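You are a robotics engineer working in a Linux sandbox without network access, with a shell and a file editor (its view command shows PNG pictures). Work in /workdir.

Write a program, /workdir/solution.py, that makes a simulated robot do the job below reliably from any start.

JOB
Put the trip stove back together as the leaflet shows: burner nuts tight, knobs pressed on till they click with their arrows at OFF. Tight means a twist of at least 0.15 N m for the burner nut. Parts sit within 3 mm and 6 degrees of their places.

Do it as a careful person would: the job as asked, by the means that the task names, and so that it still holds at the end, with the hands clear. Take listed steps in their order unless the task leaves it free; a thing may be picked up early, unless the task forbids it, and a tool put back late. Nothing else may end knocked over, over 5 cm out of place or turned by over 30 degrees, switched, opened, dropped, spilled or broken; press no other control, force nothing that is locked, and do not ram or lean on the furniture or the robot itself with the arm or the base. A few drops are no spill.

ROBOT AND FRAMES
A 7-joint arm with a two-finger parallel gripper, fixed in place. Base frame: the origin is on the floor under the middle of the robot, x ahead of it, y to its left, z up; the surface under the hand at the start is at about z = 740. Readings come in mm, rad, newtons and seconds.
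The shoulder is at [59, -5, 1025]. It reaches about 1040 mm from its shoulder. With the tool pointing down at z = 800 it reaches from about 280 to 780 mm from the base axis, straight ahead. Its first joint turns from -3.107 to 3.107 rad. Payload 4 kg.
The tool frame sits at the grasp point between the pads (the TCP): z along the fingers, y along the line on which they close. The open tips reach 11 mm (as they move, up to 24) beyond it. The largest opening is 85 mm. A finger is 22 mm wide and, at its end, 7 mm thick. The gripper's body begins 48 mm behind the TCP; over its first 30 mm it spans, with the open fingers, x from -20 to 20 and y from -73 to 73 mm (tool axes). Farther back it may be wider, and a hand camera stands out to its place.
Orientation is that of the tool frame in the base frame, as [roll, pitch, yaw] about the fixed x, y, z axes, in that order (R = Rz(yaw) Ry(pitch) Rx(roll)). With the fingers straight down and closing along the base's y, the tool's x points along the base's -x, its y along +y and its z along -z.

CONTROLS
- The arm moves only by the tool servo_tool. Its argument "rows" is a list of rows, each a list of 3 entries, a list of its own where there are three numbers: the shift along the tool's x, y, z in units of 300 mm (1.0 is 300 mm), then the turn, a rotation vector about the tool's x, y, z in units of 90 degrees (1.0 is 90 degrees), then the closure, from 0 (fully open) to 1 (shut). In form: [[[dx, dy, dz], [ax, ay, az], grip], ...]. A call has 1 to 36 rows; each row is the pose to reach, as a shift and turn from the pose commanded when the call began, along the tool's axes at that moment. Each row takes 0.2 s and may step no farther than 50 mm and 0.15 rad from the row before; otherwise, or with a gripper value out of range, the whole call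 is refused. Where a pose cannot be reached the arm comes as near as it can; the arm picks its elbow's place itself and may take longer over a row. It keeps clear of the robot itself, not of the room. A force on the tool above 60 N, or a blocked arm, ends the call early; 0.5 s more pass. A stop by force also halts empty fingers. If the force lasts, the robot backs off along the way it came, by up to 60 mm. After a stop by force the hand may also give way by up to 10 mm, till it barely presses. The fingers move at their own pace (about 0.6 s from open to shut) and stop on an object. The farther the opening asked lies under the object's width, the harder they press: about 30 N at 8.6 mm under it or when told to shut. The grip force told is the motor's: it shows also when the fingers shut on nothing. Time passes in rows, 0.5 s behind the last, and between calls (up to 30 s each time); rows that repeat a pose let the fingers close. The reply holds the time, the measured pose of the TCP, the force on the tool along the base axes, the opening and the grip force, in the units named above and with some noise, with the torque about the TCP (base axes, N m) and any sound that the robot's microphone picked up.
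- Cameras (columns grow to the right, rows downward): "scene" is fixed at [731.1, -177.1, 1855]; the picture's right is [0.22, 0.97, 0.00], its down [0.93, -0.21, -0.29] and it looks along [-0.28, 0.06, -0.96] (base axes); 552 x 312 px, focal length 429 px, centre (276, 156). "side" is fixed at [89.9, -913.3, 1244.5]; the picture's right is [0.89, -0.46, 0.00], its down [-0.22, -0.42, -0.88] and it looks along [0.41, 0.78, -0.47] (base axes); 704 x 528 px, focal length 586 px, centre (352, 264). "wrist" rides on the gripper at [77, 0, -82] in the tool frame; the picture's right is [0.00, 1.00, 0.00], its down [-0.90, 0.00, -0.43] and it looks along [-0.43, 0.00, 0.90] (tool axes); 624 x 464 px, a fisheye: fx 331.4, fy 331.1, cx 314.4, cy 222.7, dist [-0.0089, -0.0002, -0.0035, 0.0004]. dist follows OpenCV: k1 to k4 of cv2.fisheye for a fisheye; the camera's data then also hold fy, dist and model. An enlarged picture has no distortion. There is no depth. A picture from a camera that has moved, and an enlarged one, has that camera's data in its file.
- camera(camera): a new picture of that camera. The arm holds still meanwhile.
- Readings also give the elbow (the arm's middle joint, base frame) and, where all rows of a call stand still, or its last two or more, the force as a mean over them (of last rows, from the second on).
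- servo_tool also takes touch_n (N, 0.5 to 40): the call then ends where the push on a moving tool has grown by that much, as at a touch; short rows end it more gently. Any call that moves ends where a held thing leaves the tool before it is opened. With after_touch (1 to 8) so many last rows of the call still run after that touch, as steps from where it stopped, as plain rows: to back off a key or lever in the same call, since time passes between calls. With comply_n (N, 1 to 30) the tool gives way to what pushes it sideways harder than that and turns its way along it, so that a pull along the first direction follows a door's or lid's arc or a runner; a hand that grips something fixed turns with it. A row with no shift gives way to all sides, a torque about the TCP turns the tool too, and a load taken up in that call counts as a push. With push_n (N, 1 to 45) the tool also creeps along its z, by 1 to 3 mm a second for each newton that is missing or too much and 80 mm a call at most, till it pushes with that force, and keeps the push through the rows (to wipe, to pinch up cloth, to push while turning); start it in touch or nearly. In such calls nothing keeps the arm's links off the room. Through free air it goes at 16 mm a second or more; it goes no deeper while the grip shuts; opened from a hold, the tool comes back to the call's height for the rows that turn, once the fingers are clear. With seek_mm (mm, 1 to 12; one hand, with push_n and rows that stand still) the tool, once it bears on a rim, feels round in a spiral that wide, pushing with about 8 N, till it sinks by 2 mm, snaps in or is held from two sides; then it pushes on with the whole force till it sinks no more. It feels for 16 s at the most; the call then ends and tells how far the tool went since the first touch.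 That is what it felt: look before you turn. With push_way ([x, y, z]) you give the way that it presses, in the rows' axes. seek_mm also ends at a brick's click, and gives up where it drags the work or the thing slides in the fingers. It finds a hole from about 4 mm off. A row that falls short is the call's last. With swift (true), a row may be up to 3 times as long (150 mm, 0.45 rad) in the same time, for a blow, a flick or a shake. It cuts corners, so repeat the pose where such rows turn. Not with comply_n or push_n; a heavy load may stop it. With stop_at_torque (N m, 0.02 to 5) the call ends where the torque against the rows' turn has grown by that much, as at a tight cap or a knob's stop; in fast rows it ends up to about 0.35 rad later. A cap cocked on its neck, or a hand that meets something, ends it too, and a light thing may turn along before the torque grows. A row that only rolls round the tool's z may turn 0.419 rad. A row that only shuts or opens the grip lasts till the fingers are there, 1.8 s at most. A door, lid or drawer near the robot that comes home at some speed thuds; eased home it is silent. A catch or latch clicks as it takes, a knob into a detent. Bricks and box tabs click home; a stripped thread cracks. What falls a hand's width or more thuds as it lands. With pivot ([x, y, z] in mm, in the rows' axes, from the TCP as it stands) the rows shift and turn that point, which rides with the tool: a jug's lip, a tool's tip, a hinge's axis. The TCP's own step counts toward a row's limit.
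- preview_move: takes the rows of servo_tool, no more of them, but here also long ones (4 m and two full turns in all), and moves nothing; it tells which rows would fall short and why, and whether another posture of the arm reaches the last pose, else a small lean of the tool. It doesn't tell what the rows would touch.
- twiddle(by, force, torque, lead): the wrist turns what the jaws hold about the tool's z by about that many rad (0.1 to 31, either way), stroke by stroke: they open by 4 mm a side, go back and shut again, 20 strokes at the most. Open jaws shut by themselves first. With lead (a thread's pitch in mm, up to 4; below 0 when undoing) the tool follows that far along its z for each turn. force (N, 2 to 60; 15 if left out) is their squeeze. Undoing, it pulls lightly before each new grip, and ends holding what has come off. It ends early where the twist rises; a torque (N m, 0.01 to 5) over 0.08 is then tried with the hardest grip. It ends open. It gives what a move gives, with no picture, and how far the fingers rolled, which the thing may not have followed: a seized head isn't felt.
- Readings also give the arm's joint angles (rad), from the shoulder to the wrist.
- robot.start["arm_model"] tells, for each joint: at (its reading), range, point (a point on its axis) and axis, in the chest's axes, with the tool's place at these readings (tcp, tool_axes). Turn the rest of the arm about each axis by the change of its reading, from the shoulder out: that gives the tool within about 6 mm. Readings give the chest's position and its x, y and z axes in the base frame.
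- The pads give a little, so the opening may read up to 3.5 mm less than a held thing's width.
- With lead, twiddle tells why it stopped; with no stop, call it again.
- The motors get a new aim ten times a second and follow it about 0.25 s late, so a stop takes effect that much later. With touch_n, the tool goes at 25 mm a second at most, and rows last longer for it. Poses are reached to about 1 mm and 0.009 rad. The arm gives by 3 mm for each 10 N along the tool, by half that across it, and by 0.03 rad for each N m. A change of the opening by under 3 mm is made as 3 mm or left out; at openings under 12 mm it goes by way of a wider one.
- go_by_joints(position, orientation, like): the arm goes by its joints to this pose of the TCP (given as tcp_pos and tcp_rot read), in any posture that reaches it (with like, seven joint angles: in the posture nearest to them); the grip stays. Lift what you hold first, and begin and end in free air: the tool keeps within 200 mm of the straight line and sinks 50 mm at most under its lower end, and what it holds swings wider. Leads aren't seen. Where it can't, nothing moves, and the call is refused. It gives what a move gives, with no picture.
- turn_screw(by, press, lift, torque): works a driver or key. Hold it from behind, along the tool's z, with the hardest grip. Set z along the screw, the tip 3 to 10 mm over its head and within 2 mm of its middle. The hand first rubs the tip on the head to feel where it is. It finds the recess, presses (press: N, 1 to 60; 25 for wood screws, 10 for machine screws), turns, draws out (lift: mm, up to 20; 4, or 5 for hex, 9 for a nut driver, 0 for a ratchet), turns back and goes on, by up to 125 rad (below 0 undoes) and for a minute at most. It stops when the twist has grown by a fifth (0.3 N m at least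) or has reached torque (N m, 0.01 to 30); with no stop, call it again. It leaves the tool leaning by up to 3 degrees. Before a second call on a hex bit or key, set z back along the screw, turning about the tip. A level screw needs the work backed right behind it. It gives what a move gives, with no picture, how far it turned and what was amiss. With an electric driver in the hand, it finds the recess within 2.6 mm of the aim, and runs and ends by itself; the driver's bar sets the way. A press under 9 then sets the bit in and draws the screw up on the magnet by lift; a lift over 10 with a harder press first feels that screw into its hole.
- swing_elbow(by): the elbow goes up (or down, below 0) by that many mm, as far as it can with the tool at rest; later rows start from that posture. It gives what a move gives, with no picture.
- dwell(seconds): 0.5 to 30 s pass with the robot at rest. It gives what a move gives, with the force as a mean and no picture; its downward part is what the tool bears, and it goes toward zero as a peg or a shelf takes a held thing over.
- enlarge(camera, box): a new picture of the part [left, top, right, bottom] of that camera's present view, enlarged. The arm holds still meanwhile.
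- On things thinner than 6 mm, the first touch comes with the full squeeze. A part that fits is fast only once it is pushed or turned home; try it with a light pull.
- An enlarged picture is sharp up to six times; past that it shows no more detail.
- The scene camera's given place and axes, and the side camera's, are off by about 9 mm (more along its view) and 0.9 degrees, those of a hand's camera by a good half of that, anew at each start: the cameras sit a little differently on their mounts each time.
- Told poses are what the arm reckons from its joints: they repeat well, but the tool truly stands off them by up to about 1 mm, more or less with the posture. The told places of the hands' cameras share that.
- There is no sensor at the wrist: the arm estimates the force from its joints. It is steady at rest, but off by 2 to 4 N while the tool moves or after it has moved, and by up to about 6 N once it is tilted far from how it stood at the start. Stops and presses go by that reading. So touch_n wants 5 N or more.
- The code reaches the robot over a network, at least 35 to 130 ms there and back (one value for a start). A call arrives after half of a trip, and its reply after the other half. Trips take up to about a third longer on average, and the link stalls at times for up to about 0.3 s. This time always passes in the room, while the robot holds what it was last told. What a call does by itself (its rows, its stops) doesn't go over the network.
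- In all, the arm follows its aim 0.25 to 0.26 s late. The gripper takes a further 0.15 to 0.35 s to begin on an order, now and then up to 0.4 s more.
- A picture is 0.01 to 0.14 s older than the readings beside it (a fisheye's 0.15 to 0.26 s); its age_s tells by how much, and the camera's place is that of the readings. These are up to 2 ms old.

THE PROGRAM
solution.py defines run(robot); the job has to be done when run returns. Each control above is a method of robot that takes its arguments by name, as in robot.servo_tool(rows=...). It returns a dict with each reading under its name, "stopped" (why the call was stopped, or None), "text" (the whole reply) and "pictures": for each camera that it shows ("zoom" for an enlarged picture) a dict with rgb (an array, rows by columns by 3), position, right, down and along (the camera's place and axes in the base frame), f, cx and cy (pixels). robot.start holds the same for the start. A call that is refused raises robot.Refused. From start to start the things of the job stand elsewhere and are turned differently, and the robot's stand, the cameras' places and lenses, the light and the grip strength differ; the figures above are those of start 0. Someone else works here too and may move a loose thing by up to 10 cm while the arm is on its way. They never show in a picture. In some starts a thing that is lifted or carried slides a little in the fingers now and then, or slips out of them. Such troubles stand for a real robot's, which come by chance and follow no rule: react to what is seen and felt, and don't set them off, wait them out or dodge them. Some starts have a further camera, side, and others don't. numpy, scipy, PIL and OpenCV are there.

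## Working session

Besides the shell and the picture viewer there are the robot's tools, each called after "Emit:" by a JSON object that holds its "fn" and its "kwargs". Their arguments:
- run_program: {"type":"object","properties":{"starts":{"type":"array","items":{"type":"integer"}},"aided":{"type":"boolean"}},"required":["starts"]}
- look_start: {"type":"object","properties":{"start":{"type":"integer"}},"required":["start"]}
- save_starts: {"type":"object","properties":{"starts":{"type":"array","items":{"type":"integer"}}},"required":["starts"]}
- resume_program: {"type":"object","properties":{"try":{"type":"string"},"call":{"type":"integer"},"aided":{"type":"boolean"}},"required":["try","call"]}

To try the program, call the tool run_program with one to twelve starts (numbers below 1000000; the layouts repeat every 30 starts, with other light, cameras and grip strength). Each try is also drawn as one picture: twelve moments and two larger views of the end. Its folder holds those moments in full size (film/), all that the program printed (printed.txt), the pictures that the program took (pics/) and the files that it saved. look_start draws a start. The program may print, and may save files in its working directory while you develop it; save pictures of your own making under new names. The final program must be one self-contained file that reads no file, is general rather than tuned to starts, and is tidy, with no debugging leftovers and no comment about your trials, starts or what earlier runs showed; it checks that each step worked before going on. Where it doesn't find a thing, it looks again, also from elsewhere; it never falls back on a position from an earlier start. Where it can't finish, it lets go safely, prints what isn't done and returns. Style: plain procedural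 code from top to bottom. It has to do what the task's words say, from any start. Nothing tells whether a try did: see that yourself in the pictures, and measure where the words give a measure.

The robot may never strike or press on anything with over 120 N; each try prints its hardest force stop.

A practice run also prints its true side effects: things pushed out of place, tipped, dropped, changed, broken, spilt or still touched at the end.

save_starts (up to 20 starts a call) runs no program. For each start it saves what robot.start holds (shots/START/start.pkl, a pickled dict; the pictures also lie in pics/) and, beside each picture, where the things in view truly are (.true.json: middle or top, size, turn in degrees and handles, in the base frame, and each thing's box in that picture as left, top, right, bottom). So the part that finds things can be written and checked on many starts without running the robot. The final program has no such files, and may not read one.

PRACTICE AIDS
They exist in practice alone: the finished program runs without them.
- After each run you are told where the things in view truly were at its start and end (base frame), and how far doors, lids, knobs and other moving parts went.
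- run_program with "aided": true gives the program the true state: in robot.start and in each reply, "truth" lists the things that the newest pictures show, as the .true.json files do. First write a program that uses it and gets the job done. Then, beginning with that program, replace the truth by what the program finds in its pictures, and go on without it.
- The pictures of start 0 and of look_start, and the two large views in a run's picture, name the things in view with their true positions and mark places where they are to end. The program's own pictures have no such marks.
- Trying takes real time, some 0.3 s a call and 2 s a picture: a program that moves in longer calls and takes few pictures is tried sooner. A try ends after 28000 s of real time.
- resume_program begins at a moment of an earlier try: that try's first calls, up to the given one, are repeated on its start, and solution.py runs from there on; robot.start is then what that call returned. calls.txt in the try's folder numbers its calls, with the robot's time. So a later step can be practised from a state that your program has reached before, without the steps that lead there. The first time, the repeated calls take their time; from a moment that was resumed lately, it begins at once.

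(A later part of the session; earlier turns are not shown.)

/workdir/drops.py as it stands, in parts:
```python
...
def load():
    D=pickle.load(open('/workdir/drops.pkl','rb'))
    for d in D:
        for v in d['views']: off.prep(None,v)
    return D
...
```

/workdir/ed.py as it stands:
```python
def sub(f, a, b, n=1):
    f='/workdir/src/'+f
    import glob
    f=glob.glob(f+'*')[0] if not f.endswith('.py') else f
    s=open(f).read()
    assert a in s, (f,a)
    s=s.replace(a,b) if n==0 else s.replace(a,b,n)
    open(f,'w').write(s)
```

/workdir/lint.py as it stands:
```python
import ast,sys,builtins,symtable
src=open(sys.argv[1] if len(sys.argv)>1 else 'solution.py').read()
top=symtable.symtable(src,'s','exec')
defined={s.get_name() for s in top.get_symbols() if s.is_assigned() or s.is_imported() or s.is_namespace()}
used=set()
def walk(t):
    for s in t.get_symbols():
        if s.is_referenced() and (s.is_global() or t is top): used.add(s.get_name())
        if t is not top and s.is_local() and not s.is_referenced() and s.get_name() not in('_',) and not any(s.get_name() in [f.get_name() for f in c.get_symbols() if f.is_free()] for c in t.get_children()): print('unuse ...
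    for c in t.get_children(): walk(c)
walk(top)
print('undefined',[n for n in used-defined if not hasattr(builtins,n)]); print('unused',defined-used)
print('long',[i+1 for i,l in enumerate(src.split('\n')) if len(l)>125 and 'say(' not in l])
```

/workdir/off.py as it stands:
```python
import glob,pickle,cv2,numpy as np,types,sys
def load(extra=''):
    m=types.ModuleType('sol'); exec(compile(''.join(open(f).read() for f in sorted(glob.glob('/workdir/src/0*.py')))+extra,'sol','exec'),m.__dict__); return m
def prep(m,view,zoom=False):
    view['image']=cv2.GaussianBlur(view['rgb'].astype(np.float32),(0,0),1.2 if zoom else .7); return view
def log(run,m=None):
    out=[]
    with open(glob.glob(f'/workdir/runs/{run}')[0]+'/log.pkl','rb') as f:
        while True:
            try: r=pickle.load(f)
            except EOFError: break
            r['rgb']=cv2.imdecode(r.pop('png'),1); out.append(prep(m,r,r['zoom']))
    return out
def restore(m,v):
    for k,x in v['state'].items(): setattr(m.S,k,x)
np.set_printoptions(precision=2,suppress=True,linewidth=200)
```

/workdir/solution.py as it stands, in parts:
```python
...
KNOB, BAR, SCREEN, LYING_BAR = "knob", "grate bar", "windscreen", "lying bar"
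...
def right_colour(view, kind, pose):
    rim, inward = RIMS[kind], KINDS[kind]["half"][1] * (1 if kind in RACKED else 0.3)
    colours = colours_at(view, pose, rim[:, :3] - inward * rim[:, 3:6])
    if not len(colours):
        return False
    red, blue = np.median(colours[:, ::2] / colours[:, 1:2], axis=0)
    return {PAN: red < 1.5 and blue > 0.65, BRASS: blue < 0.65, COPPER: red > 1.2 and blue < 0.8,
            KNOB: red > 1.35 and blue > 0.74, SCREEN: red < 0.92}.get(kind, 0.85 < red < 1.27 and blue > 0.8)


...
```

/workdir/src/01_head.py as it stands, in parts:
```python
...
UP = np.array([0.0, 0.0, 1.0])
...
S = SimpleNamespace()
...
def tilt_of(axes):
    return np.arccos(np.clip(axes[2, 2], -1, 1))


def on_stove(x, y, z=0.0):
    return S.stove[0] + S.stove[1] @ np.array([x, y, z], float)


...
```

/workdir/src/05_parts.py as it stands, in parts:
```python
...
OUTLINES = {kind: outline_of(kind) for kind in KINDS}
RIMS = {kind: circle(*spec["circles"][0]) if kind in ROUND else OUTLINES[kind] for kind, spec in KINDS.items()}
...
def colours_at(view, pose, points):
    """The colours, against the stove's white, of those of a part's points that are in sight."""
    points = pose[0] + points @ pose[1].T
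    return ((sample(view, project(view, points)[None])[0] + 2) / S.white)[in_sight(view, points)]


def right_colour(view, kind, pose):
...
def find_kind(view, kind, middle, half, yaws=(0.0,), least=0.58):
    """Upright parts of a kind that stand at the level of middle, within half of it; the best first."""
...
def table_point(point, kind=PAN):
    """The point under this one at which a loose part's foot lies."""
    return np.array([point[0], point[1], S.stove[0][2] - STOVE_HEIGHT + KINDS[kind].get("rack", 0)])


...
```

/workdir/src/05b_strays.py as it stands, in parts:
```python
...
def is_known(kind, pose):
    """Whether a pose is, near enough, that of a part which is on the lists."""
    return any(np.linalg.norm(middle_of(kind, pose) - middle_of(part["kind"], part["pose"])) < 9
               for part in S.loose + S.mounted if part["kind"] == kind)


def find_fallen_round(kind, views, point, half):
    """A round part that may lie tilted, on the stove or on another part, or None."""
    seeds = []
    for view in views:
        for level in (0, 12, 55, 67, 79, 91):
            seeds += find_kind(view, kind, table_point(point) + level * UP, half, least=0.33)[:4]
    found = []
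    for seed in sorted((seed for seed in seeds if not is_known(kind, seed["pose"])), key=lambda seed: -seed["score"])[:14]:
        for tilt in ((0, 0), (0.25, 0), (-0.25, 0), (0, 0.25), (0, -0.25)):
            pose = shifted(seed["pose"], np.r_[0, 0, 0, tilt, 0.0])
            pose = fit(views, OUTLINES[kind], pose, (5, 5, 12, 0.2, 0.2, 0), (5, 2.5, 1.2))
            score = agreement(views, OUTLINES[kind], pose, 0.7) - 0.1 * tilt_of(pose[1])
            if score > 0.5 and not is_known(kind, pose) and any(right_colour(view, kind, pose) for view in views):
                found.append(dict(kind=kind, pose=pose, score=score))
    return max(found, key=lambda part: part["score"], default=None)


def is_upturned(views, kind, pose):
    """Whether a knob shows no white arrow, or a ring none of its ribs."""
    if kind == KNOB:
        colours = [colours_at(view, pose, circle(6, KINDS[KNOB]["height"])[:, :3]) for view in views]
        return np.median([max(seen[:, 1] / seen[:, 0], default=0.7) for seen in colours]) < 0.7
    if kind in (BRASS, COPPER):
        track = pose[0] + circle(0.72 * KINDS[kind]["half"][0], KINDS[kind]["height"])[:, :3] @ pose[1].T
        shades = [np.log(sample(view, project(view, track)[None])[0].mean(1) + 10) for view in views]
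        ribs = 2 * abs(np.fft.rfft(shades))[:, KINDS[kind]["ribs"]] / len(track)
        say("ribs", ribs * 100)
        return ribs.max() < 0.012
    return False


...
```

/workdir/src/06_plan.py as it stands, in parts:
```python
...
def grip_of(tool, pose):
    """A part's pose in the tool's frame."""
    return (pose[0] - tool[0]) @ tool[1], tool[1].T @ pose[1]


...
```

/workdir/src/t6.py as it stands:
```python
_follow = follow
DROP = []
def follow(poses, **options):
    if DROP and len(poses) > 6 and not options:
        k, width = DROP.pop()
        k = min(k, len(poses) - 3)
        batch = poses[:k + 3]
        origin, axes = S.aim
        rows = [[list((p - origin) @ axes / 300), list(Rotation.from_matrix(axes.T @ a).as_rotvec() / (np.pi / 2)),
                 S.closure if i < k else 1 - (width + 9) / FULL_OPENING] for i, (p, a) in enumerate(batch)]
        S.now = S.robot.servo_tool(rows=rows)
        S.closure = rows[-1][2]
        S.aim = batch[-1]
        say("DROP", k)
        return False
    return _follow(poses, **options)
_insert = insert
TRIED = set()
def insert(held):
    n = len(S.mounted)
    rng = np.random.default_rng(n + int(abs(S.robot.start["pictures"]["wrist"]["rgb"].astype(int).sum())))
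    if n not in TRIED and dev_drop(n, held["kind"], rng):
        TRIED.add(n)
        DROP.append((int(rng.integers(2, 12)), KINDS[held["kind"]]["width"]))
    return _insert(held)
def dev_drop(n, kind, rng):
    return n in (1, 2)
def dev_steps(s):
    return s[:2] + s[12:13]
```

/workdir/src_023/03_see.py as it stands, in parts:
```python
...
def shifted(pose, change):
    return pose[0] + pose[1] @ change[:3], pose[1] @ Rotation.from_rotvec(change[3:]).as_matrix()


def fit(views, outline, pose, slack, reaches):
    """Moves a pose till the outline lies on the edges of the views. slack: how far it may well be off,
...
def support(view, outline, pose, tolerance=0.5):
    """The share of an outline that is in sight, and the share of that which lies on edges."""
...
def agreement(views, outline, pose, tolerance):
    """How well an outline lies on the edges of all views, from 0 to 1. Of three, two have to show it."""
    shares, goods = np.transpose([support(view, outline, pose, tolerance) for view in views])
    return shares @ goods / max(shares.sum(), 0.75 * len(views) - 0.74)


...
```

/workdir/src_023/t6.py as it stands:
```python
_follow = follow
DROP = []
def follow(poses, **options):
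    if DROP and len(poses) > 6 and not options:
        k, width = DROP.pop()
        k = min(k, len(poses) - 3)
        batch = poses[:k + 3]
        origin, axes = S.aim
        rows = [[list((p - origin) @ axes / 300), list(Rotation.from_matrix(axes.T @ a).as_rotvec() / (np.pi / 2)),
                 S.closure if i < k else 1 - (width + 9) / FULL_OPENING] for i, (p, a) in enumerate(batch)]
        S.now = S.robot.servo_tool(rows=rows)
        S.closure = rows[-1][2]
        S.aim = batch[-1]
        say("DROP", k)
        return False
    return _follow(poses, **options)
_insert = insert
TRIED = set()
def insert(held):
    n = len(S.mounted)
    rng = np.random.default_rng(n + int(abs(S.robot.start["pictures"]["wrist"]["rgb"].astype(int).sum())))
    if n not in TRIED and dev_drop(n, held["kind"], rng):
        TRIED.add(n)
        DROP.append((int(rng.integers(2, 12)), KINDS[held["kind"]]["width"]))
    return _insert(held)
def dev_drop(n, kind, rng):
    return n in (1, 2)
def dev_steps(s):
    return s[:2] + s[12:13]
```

View /workdir/v/a.png

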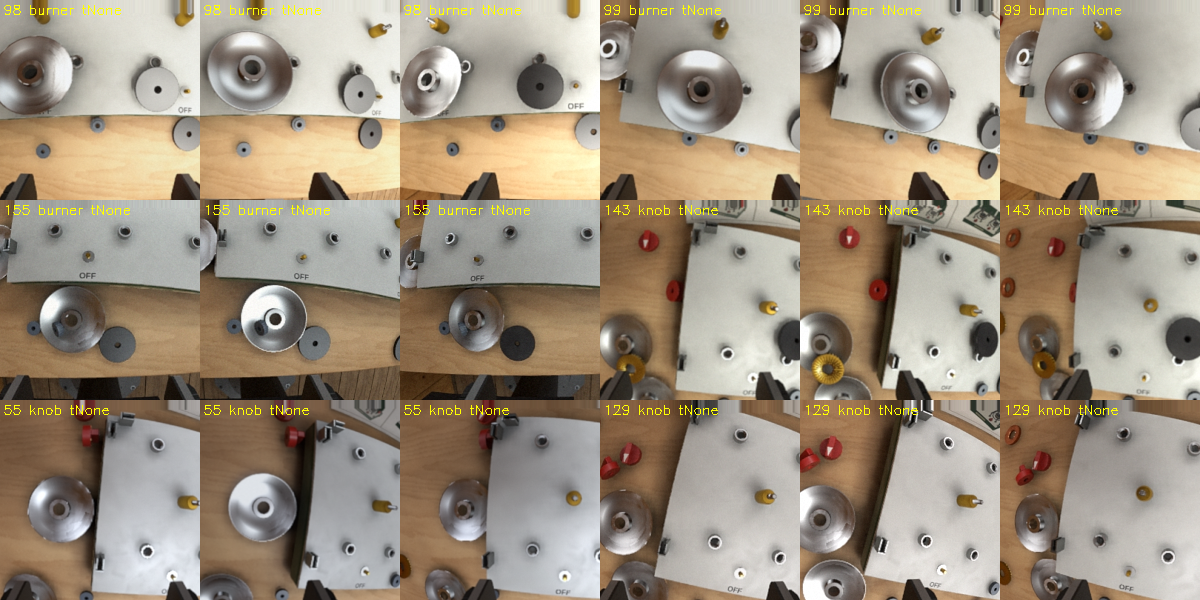

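```bash
cd /workdir && cat > x34.py <<'E'
import drops,off,numpy as np,sys
M=drops.M; D=drops.load()
for i in map(int,sys.argv[1:]):
    d=D[i]; V=d['views']; off.restore(M,V[0]); kind=d['kind']
    print(i,kind,[np.round(M.grip_of(M.S.stove,p['pose'])[0]) for p in M.S.loose if p['kind']==kind])
    for v in V:
        for level in (0,12):
            for s in M.find_kind(v,kind,M.table_point(d['point'])+level*M.UP,200,least=0.33)[:4]:
                pose=M.fit(V,M.OUTLINES[kind],s['pose'],(5,5,12,.2,.2,0),(5,2.5,1.2))
                if level==0: print('  ',level,M.grip_of(M.S.stove,s['pose'])[0],'%.2f'%s['score'],M.grip_of(M.S.stove,pose)[0],'%.2f tilt %.2f'%(M.agreement(V,M.OUTLINES[kind],pose,.7),M.tilt_of(pose[1])),np.array([M.support(w,M.OUTLINES[kind],pose,.7) for w in V]).ravel())
E
python3 x34.py 98 99 143
```

```text
98 burner nut [array([-113., -179.,  -55.])]
   0 [-112.51 -179.43  -55.  ] 0.93 [-114.3  -179.74  -55.75] 0.69 tilt 0.25 [0.93 0.72 0.97 0.78 0.95 0.57]
   0 [ -24.78 -140.67  -55.  ] 0.63 [ -25.05 -140.84  -58.  ] 0.79 tilt 0.05 [0.76 0.91 0.86 0.79 0.91 0.69]
   0 [  -0.78 -283.04  -55.  ] 0.37 [  -1.78 -277.84  -41.57] 0.23 tilt 0.42 [0.82 0.25 0.43 0.37 0.95 0.14]
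   0 [ 108.07 -155.53  -55.  ] 0.35 [ 108.4  -156.29  -54.44] 0.20 tilt 0.12 [0.95 0.14 0.98 0.3  0.75 0.15]
   0 [-111.76 -179.93  -55.  ] 0.87 [-114.35 -179.88  -55.84] 0.67 tilt 0.26 [0.92 0.69 0.95 0.76 0.95 0.57]
   0 [ -25.46 -140.83  -55.  ] 0.62 [ -25.03 -140.72  -57.97] 0.80 tilt 0.06 [0.78 0.9  0.86 0.82 0.91 0.71]
   0 [ -63.48 -276.19  -55.  ] 0.44 [ -61.54 -286.16  -60.75] 0.25 tilt 0.48 [0.92 0.16 0.88 0.35 0.   0.  ]
   0 [ 107.4  -156.38  -55.  ] 0.35 [ 108.33 -155.67  -54.35] 0.20 tilt 0.10 [0.95 0.18 0.98 0.27 0.9  0.15]
   0 [-112.61 -179.8   -55.  ] 0.88 [-114.38 -179.92  -55.84] 0.67 tilt 0.26 [0.92 0.7  0.95 0.74 0.95 0.58]
   0 [ -23.74 -140.84  -55.  ] 0.73 [ -25.07 -140.9   -57.97] 0.80 tilt 0.06 [0.76 0.93 0.88 0.79 0.91 0.7 ]
   0 [ -31.53 -282.43  -55.  ] 0.37 [ -34.6  -288.09  -62.63] 0.29 tilt 0.46 [0.92 0.11 0.97 0.28 0.58 0.57]
   0 [  39.36 -279.99  -55.  ] 0.34 [  37.71 -291.11  -65.36] 0.28 tilt 0.43 [0.94 0.33 0.   0.   0.86 0.22]
99 burner nut []
   0 [-262.12  -14.33  -55.  ] 0.84 [-257.99  -16.97  -45.53] 0.33 tilt 0.12 [0.98 0.23 0.97 0.36 0.91 0.41]
   0 [ -25.01 -140.41  -55.  ] 0.53 [ -25.42 -140.08  -57.16] 0.84 tilt 0.14 [0.69 0.93 0.83 0.7  0.55 0.94]
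   0 [-109.09 -137.76  -55.  ] 0.50 [-110.13 -138.67  -55.49] 0.83 tilt 0.15 [0.58 0.76 0.74 0.88 0.45 0.82]
   0 [-146.08 -274.06  -55.  ] 0.38 [-144.95 -275.64  -50.87] 0.25 tilt 0.24 [0.97 0.28 0.95 0.21 0.   0.  ]
   0 [-296.66  -39.35  -55.  ] 0.72 [-295.71  -42.33  -44.2 ] 0.27 tilt 0.50 [0.94 0.23 0.97 0.33 0.95 0.24]
   0 [ -26.32 -140.56  -55.  ] 0.55 [ -25.28 -140.    -57.23] 0.82 tilt 0.14 [0.68 0.92 0.83 0.67 0.55 0.94]
   0 [-108.79 -137.53  -55.  ] 0.53 [-110.12 -138.65  -55.51] 0.82 tilt 0.14 [0.58 0.78 0.74 0.83 0.45 0.85]
   0 [-258.18  -15.66  -55.  ] 0.48 [-257.92  -16.75  -45.81] 0.33 tilt 0.10 [0.97 0.22 0.95 0.36 0.91 0.42]
   0 [-271.04  -13.55  -55.  ] 0.83 [-267.69  -15.94  -49.18] 0.35 tilt 0.10 [0.98 0.26 0.97 0.31 0.98 0.49]
   0 [ -24.7  -140.28  -55.  ] 0.48 [ -25.33 -140.02  -57.22] 0.81 tilt 0.14 [0.69 0.9  0.83 0.67 0.55 0.9 ]
   0 [-253.07  -75.59  -55.  ] 0.47 [-249.72  -76.54  -52.41] 0.21 tilt 0.18 [0.98 0.09 0.97 0.15 0.59 0.48]
   0 [-109.09 -137.87  -55.  ] 0.45 [-110.13 -138.65  -55.5 ] 0.83 tilt 0.14 [0.58 0.78 0.74 0.85 0.45 0.85]
143 knob [array([-287.,  104.,  -55.])]
   0 [-282.75  102.26  -55.  ] 0.85 [-284.91  104.27  -58.03] 0.55 tilt 0.33 [0.67 0.84 0.89 0.57 0.95 0.33]
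   0 [-283.45  102.15  -55.  ] 0.85 [-284.62  103.85  -57.24] 0.54 tilt 0.29 [0.82 0.71 0.87 0.61 0.95 0.34]
   0 [-282.88  101.42  -55.  ] 0.72 [-284.82  104.15  -57.76] 0.55 tilt 0.32 [0.67 0.79 0.88 0.58 0.94 0.34]
```

```bash
cd /workdir && cat > x34.py <<'E'
import drops,off,numpy as np,sys
M=drops.M; D=drops.load()
for i in map(int,sys.argv[1:]):
    d=D[i]; V=d['views']; off.restore(M,V[0]); kind=d['kind']
    seeds=[]
    for v in V:
        for level in (0,12,55,67,79,91):
            seeds+=M.find_kind(v,kind,M.table_point(d['point'])+level*M.UP,200,least=0.33)[:4]
    seeds=sorted((s for s in seeds if not M.is_known(kind,s['pose'])),key=lambda s:-s['score'])
    print(i,len(seeds),' '.join('%s%.2f'%(M.grip_of(M.S.stove,s['pose'])[0].round().astype(int),s['score']) for s in seeds[:30]))
E
python3 x34.py 98 99 143
```

```text
98 69 [-205  -37   24]0.96 [-109 -176  -43]0.94 [-195  -42   36]0.93 [-117  -61    0]0.91 [-104 -177  -43]0.91 [ -77 -165    0]0.87 [-103  -66    0]0.86 [-112 -177  -43]0.84 [ -95 -168    0]0.81 [-98 -71  24]0.80 [-109  -69   36]0.80 [-92 -69  36]0.79 [  -6 -134    0]0.79 [-108  -67   24]0.78 [-107  -69   12]0.78 [138 -54   0]0.78 [-100  -65   12]0.77 [ -69 -166   12]0.76 [ -24 -141  -55]0.73 [137 -54   0]0.71 [134 -56  12]0.71 [ -44 -133    0]0.71 [ -19 -139  -43]0.71 [   0 -132   12]0.70 [128 -57  12]0.70 [-115 -169    0]0.70 [120 -59  24]0.69 [-107  -67   24]0.68 [132 -55   0]0.67 [131 -60  24]0.66
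99 72 [-232  -28   12]0.96 [-224  -31   24]0.96 [-218  -34   36]0.94 [-239  -25    0]0.91 [-103  -67    0]0.86 [-262  -18  -43]0.86 [-262  -14  -55]0.84 [-200  -28   24]0.84 [-190  -30   36]0.84 [-261  -12  -43]0.83 [-210  -25   12]0.83 [-271  -14  -55]0.83 [-223  -19    0]0.82 [ -60 -132    0]0.78 [-111  -64    0]0.78 [-100  -64   12]0.76 [-105  -66   24]0.74 [-100  -65    0]0.74 [-297  -39  -55]0.72 [-292  -40  -43]0.72 [-106  -71   12]0.72 [-105  -64   24]0.71 [ -67 -130   12]0.71 [-253  -34   24]0.70 [-129  -95   24]0.70 [-247  -40   36]0.70 [-105  -65   36]0.69 [-111  -69   36]0.69 [-255  -25    0]0.69 [-136  -97   12]0.69
143 17 [-284   97  -43]0.88 [-278  100  -43]0.87 [-276  100  -43]0.73 [-286   84    0]0.72 [-245   90    0]0.71 [-262   88    0]0.70 [-287   80   12]0.66 [-237   88   12]0.65 [-257   85   12]0.61 [-229   86   24]0.60 [-287   76   24]0.58 [-253   82   24]0.50 [-221   84   36]0.50 [-258   73   36]0.49 [-240   15   12]0.43 [-277   73   36]0.39 [-240   13   24]0.34
```

```bash
cd /workdir && python3 - <<'E'
from ed import sub
s=open('src/05b_strays.py').read()
a=s.index('def find_fallen_round'); b=s.index('def is_upturned')
s=s[:a]+'''def find_fallen_round(kind, views, point, half):
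    """A round part that may lie tilted, on the stove or on another part, or None."""
    def judge(seed, tilt=(0, 0)):
        pose = shifted(seed["pose"], np.r_[0, 0, 0, tilt, 0.0])
        pose = fit(views, OUTLINES[kind], pose, (5, 5, 12, 0.2, 0.2, 0), (5, 2.5, 1.2))
        stray = not is_known(kind, pose) and any(right_colour(view, kind, pose) for view in views)
        return dict(kind=kind, pose=pose, score=stray * (agreement(views, OUTLINES[kind], pose, 0.7) - 0.1 * tilt_of(pose[1])))

    seeds = []
    for view in views:
        for level in (0, 12, 55, 67, 79, 91):
            seeds += find_kind(view, kind, table_point(point) + level * UP, half, least=0.33)[:4]
    seeds = sorted((seed for seed in seeds if not is_known(kind, seed["pose"])), key=lambda seed: -judge(seed)["score"])
    found = [judge(seed, tilt) for seed in seeds[:10] for tilt in ((0, 0), (0.25, 0), (-0.25, 0), (0, 0.25), (0, -0.25))]
    return max((part for part in found if part["score"] > 0.5), key=lambda part: part["score"], default=None)


'''+s[b:]
open('src/05b_strays.py','w').write(s)
E
cat > x35.py <<'E'
import drops,off,numpy as np,sys
M=drops.M; D=drops.load()
d=D[143]; V=d['views']; off.restore(M,V[0]); kind=d['kind']
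rc=M.right_colour; M.right_colour=lambda *a:True
for v in V:
    for s in M.find_kind(v,kind,M.on_stove(-240,15,-42),40,least=0.2)[:3]:
        rim=M.RIMS[kind]; c=M.colours_at(v,s['pose'],rim[:,:3]-5*rim[:,3:6])
        print(M.grip_of(M.S.stove,s['pose'])[0],'%.2f'%s['score'],len(c) and np.median(c[:,::2]/c[:,1:2],axis=0))
E
python3 x35.py; python3 x26.py knob nut
```

```text
[-222.96   22.56  -42.  ] 0.49 [4.   0.66]
[-247.76   -2.91  -42.  ] 0.22 [1.27 0.74]
[-254.2   34.2  -42. ] 0.20 [1.3  0.74]
[-227.55   21.77  -42.  ] 0.82 [4.47 0.65]
[-263.03   -2.31  -42.  ] 0.23 [1.24 0.75]
[-235.07   54.73  -42.  ] 0.20 [1.36 0.72]
[-217.87   24.89  -42.  ] 0.28 [2.95 0.69]
[-250.4    33.19  -42.  ] 0.22 [1.32 0.72]
[-249.48  -15.17  -42.  ] 0.22 [1.27 0.73]
6 0.79 t5 z4 v0.0; 7 0.79 t4 z5 v0.0; 8 0.84 t2 z12 v0.0; 9 0.81 t4 z11 v0.0; 21 0.74 t7 z60 v0.0; 22 0.80 t6 z60 v0.0; 23 0.64 t44 z75 v0.0; 24 0.77 t7 z12 v0.0; 37 0.73 t11 z4 v0.0; 38 0.75 t13 z61 v0.0; 39 0.72 t7 z11 v0.0; 40 0.69 t1 z12 v0.0; 53 0.77 t6 z60 v0.0; 54 0.81 t1 z13 v0.0; 55 0.82 t2 z12 v0.0; 67 0.89 t2 z5 v0.0; 68 0.89 t1 z60 v0.0; 69 0.75 t3 z67 v0.0; 70 0.82 t2 z67 v0.0; 83 0.79 t5 z5 v0.0; 84 0.87 t1 z4 v0.0; 85 0.82 t3 z12 v0.0; 86 0.84 t1 z11 v0.0; 98 0.81 t6 z3 v0.0; 99 0.88 t12 z4 v0.0; 100 0.72 t0 z13 v0.0; 101 0.74 t4 z12 v0.0; 112 0.84 t5 z6 v0.0; 113 0.90 t1 z62 v0.0; 114 0.63 t7 z14 v0.0; 115 0.78 t4 z26 v0.0; 127 0.94 t1 z61 v0.0; 128 0.81 t5 z12 v0.0; 129 0.73 t6 z12 v0.0; 142 0.77 t12 z61 v0.0; 143 none; 144 0.84 t1 z23 v0.0; 155 none; 156 0.81 t2 z11 v0.0; 169 0.81 t7 z61 v0.0; 170 0.82 t2 z12 v0.0; 171 0.76 t3 z13 v0.0
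time 6.555379668871562
```

```bash
cd /workdir && python3 - <<'E'
from ed import sub
sub('05_','KNOB: red > 1.35 and blue > 0.74, SCREEN','KNOB: red > 1.35 and blue > 0.74 or red > 3.5, SCREEN')
s=open('src/t6.py').read()
s=s[:s.index('def dev_drop')]+'''def dev_drop(n, kind, rng):
    return n in (12, 14) or n in (4, 10) and rng.random() < 0.5
def dev_steps(s):
    return s[:16]
'''
s=s.replace('int(rng.integers(2, 12))','int(rng.integers(2, 9))')
open('src/t8.py','w').write(s)
E
python3 x26.py ring pan plate | tr ';' '\n' | awk '{print}' | grep -vE "t[0-9] z[0-9]+ v0.0 \| t0 " | cut -c1-80; cat src/0*.py src/dev.py src/t8.py > solution.py; python3 lint.py | tail -3; cp -r src src_025
```

```text
 17 0.77 t18 z10 v0.0 | t17 [-0.1  0.2 -0.9]
 18 0.77 t19 z10 v0.0 | t161 [ 0.5 -0.2 -1.4]
 19 0.78 t17 z66 v0.0 | t17 [ 1.1  0.8 -0.5]
 57 0.86 t1 z3 v0.0 | t180 [ 0.3  0.4 -1.3]
 93 0.72 t12 z74 v0.0 | t10 [-0.  -0.1 -1.3]
 95 0.80 t2 z3 v0.0 | t180 [-0.   0.3 -0.9]
 96 0.73 t13 z65 v0.0 | t13 [ 0.5 -0.   0.1]
 102 0.84 t1 z3 v0.0 | t180 [ 0.3  0.2 -0.7]
 109 0.83 t14 z11 v0.0 | t15 [ 0.3 -0.  -0.1]
 125 0.82 t17 z66 v0.0 | t15 [0.8 0.5 0.4]
 126 0.69 t12 z9 v0.0 | t168 [ 0.6 -0.6 -1.1]
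 139 0.80 t11 z2 v0.0 | t0 [-0.2  0.9 -2. ]
 141 0.81 t13 z65 v0.0 | t14 [ 0.1  0.7 -1.2]
 163 0.69 t8 z14 v0.0 | t8 [-0.2 -0.2 -0.4]
 172 0.73 t15 z12 v0.0 | t16 [-0.1  1.1  0.7]
time 6.4436489999964
undefined []
unused {'time', 'run', 'outline_of', 'DEVLOG'}
long [59, 420, 756, 787, 789, 819, 982, 1017, 1034, 1106, 1252, 1440, 1567]
```

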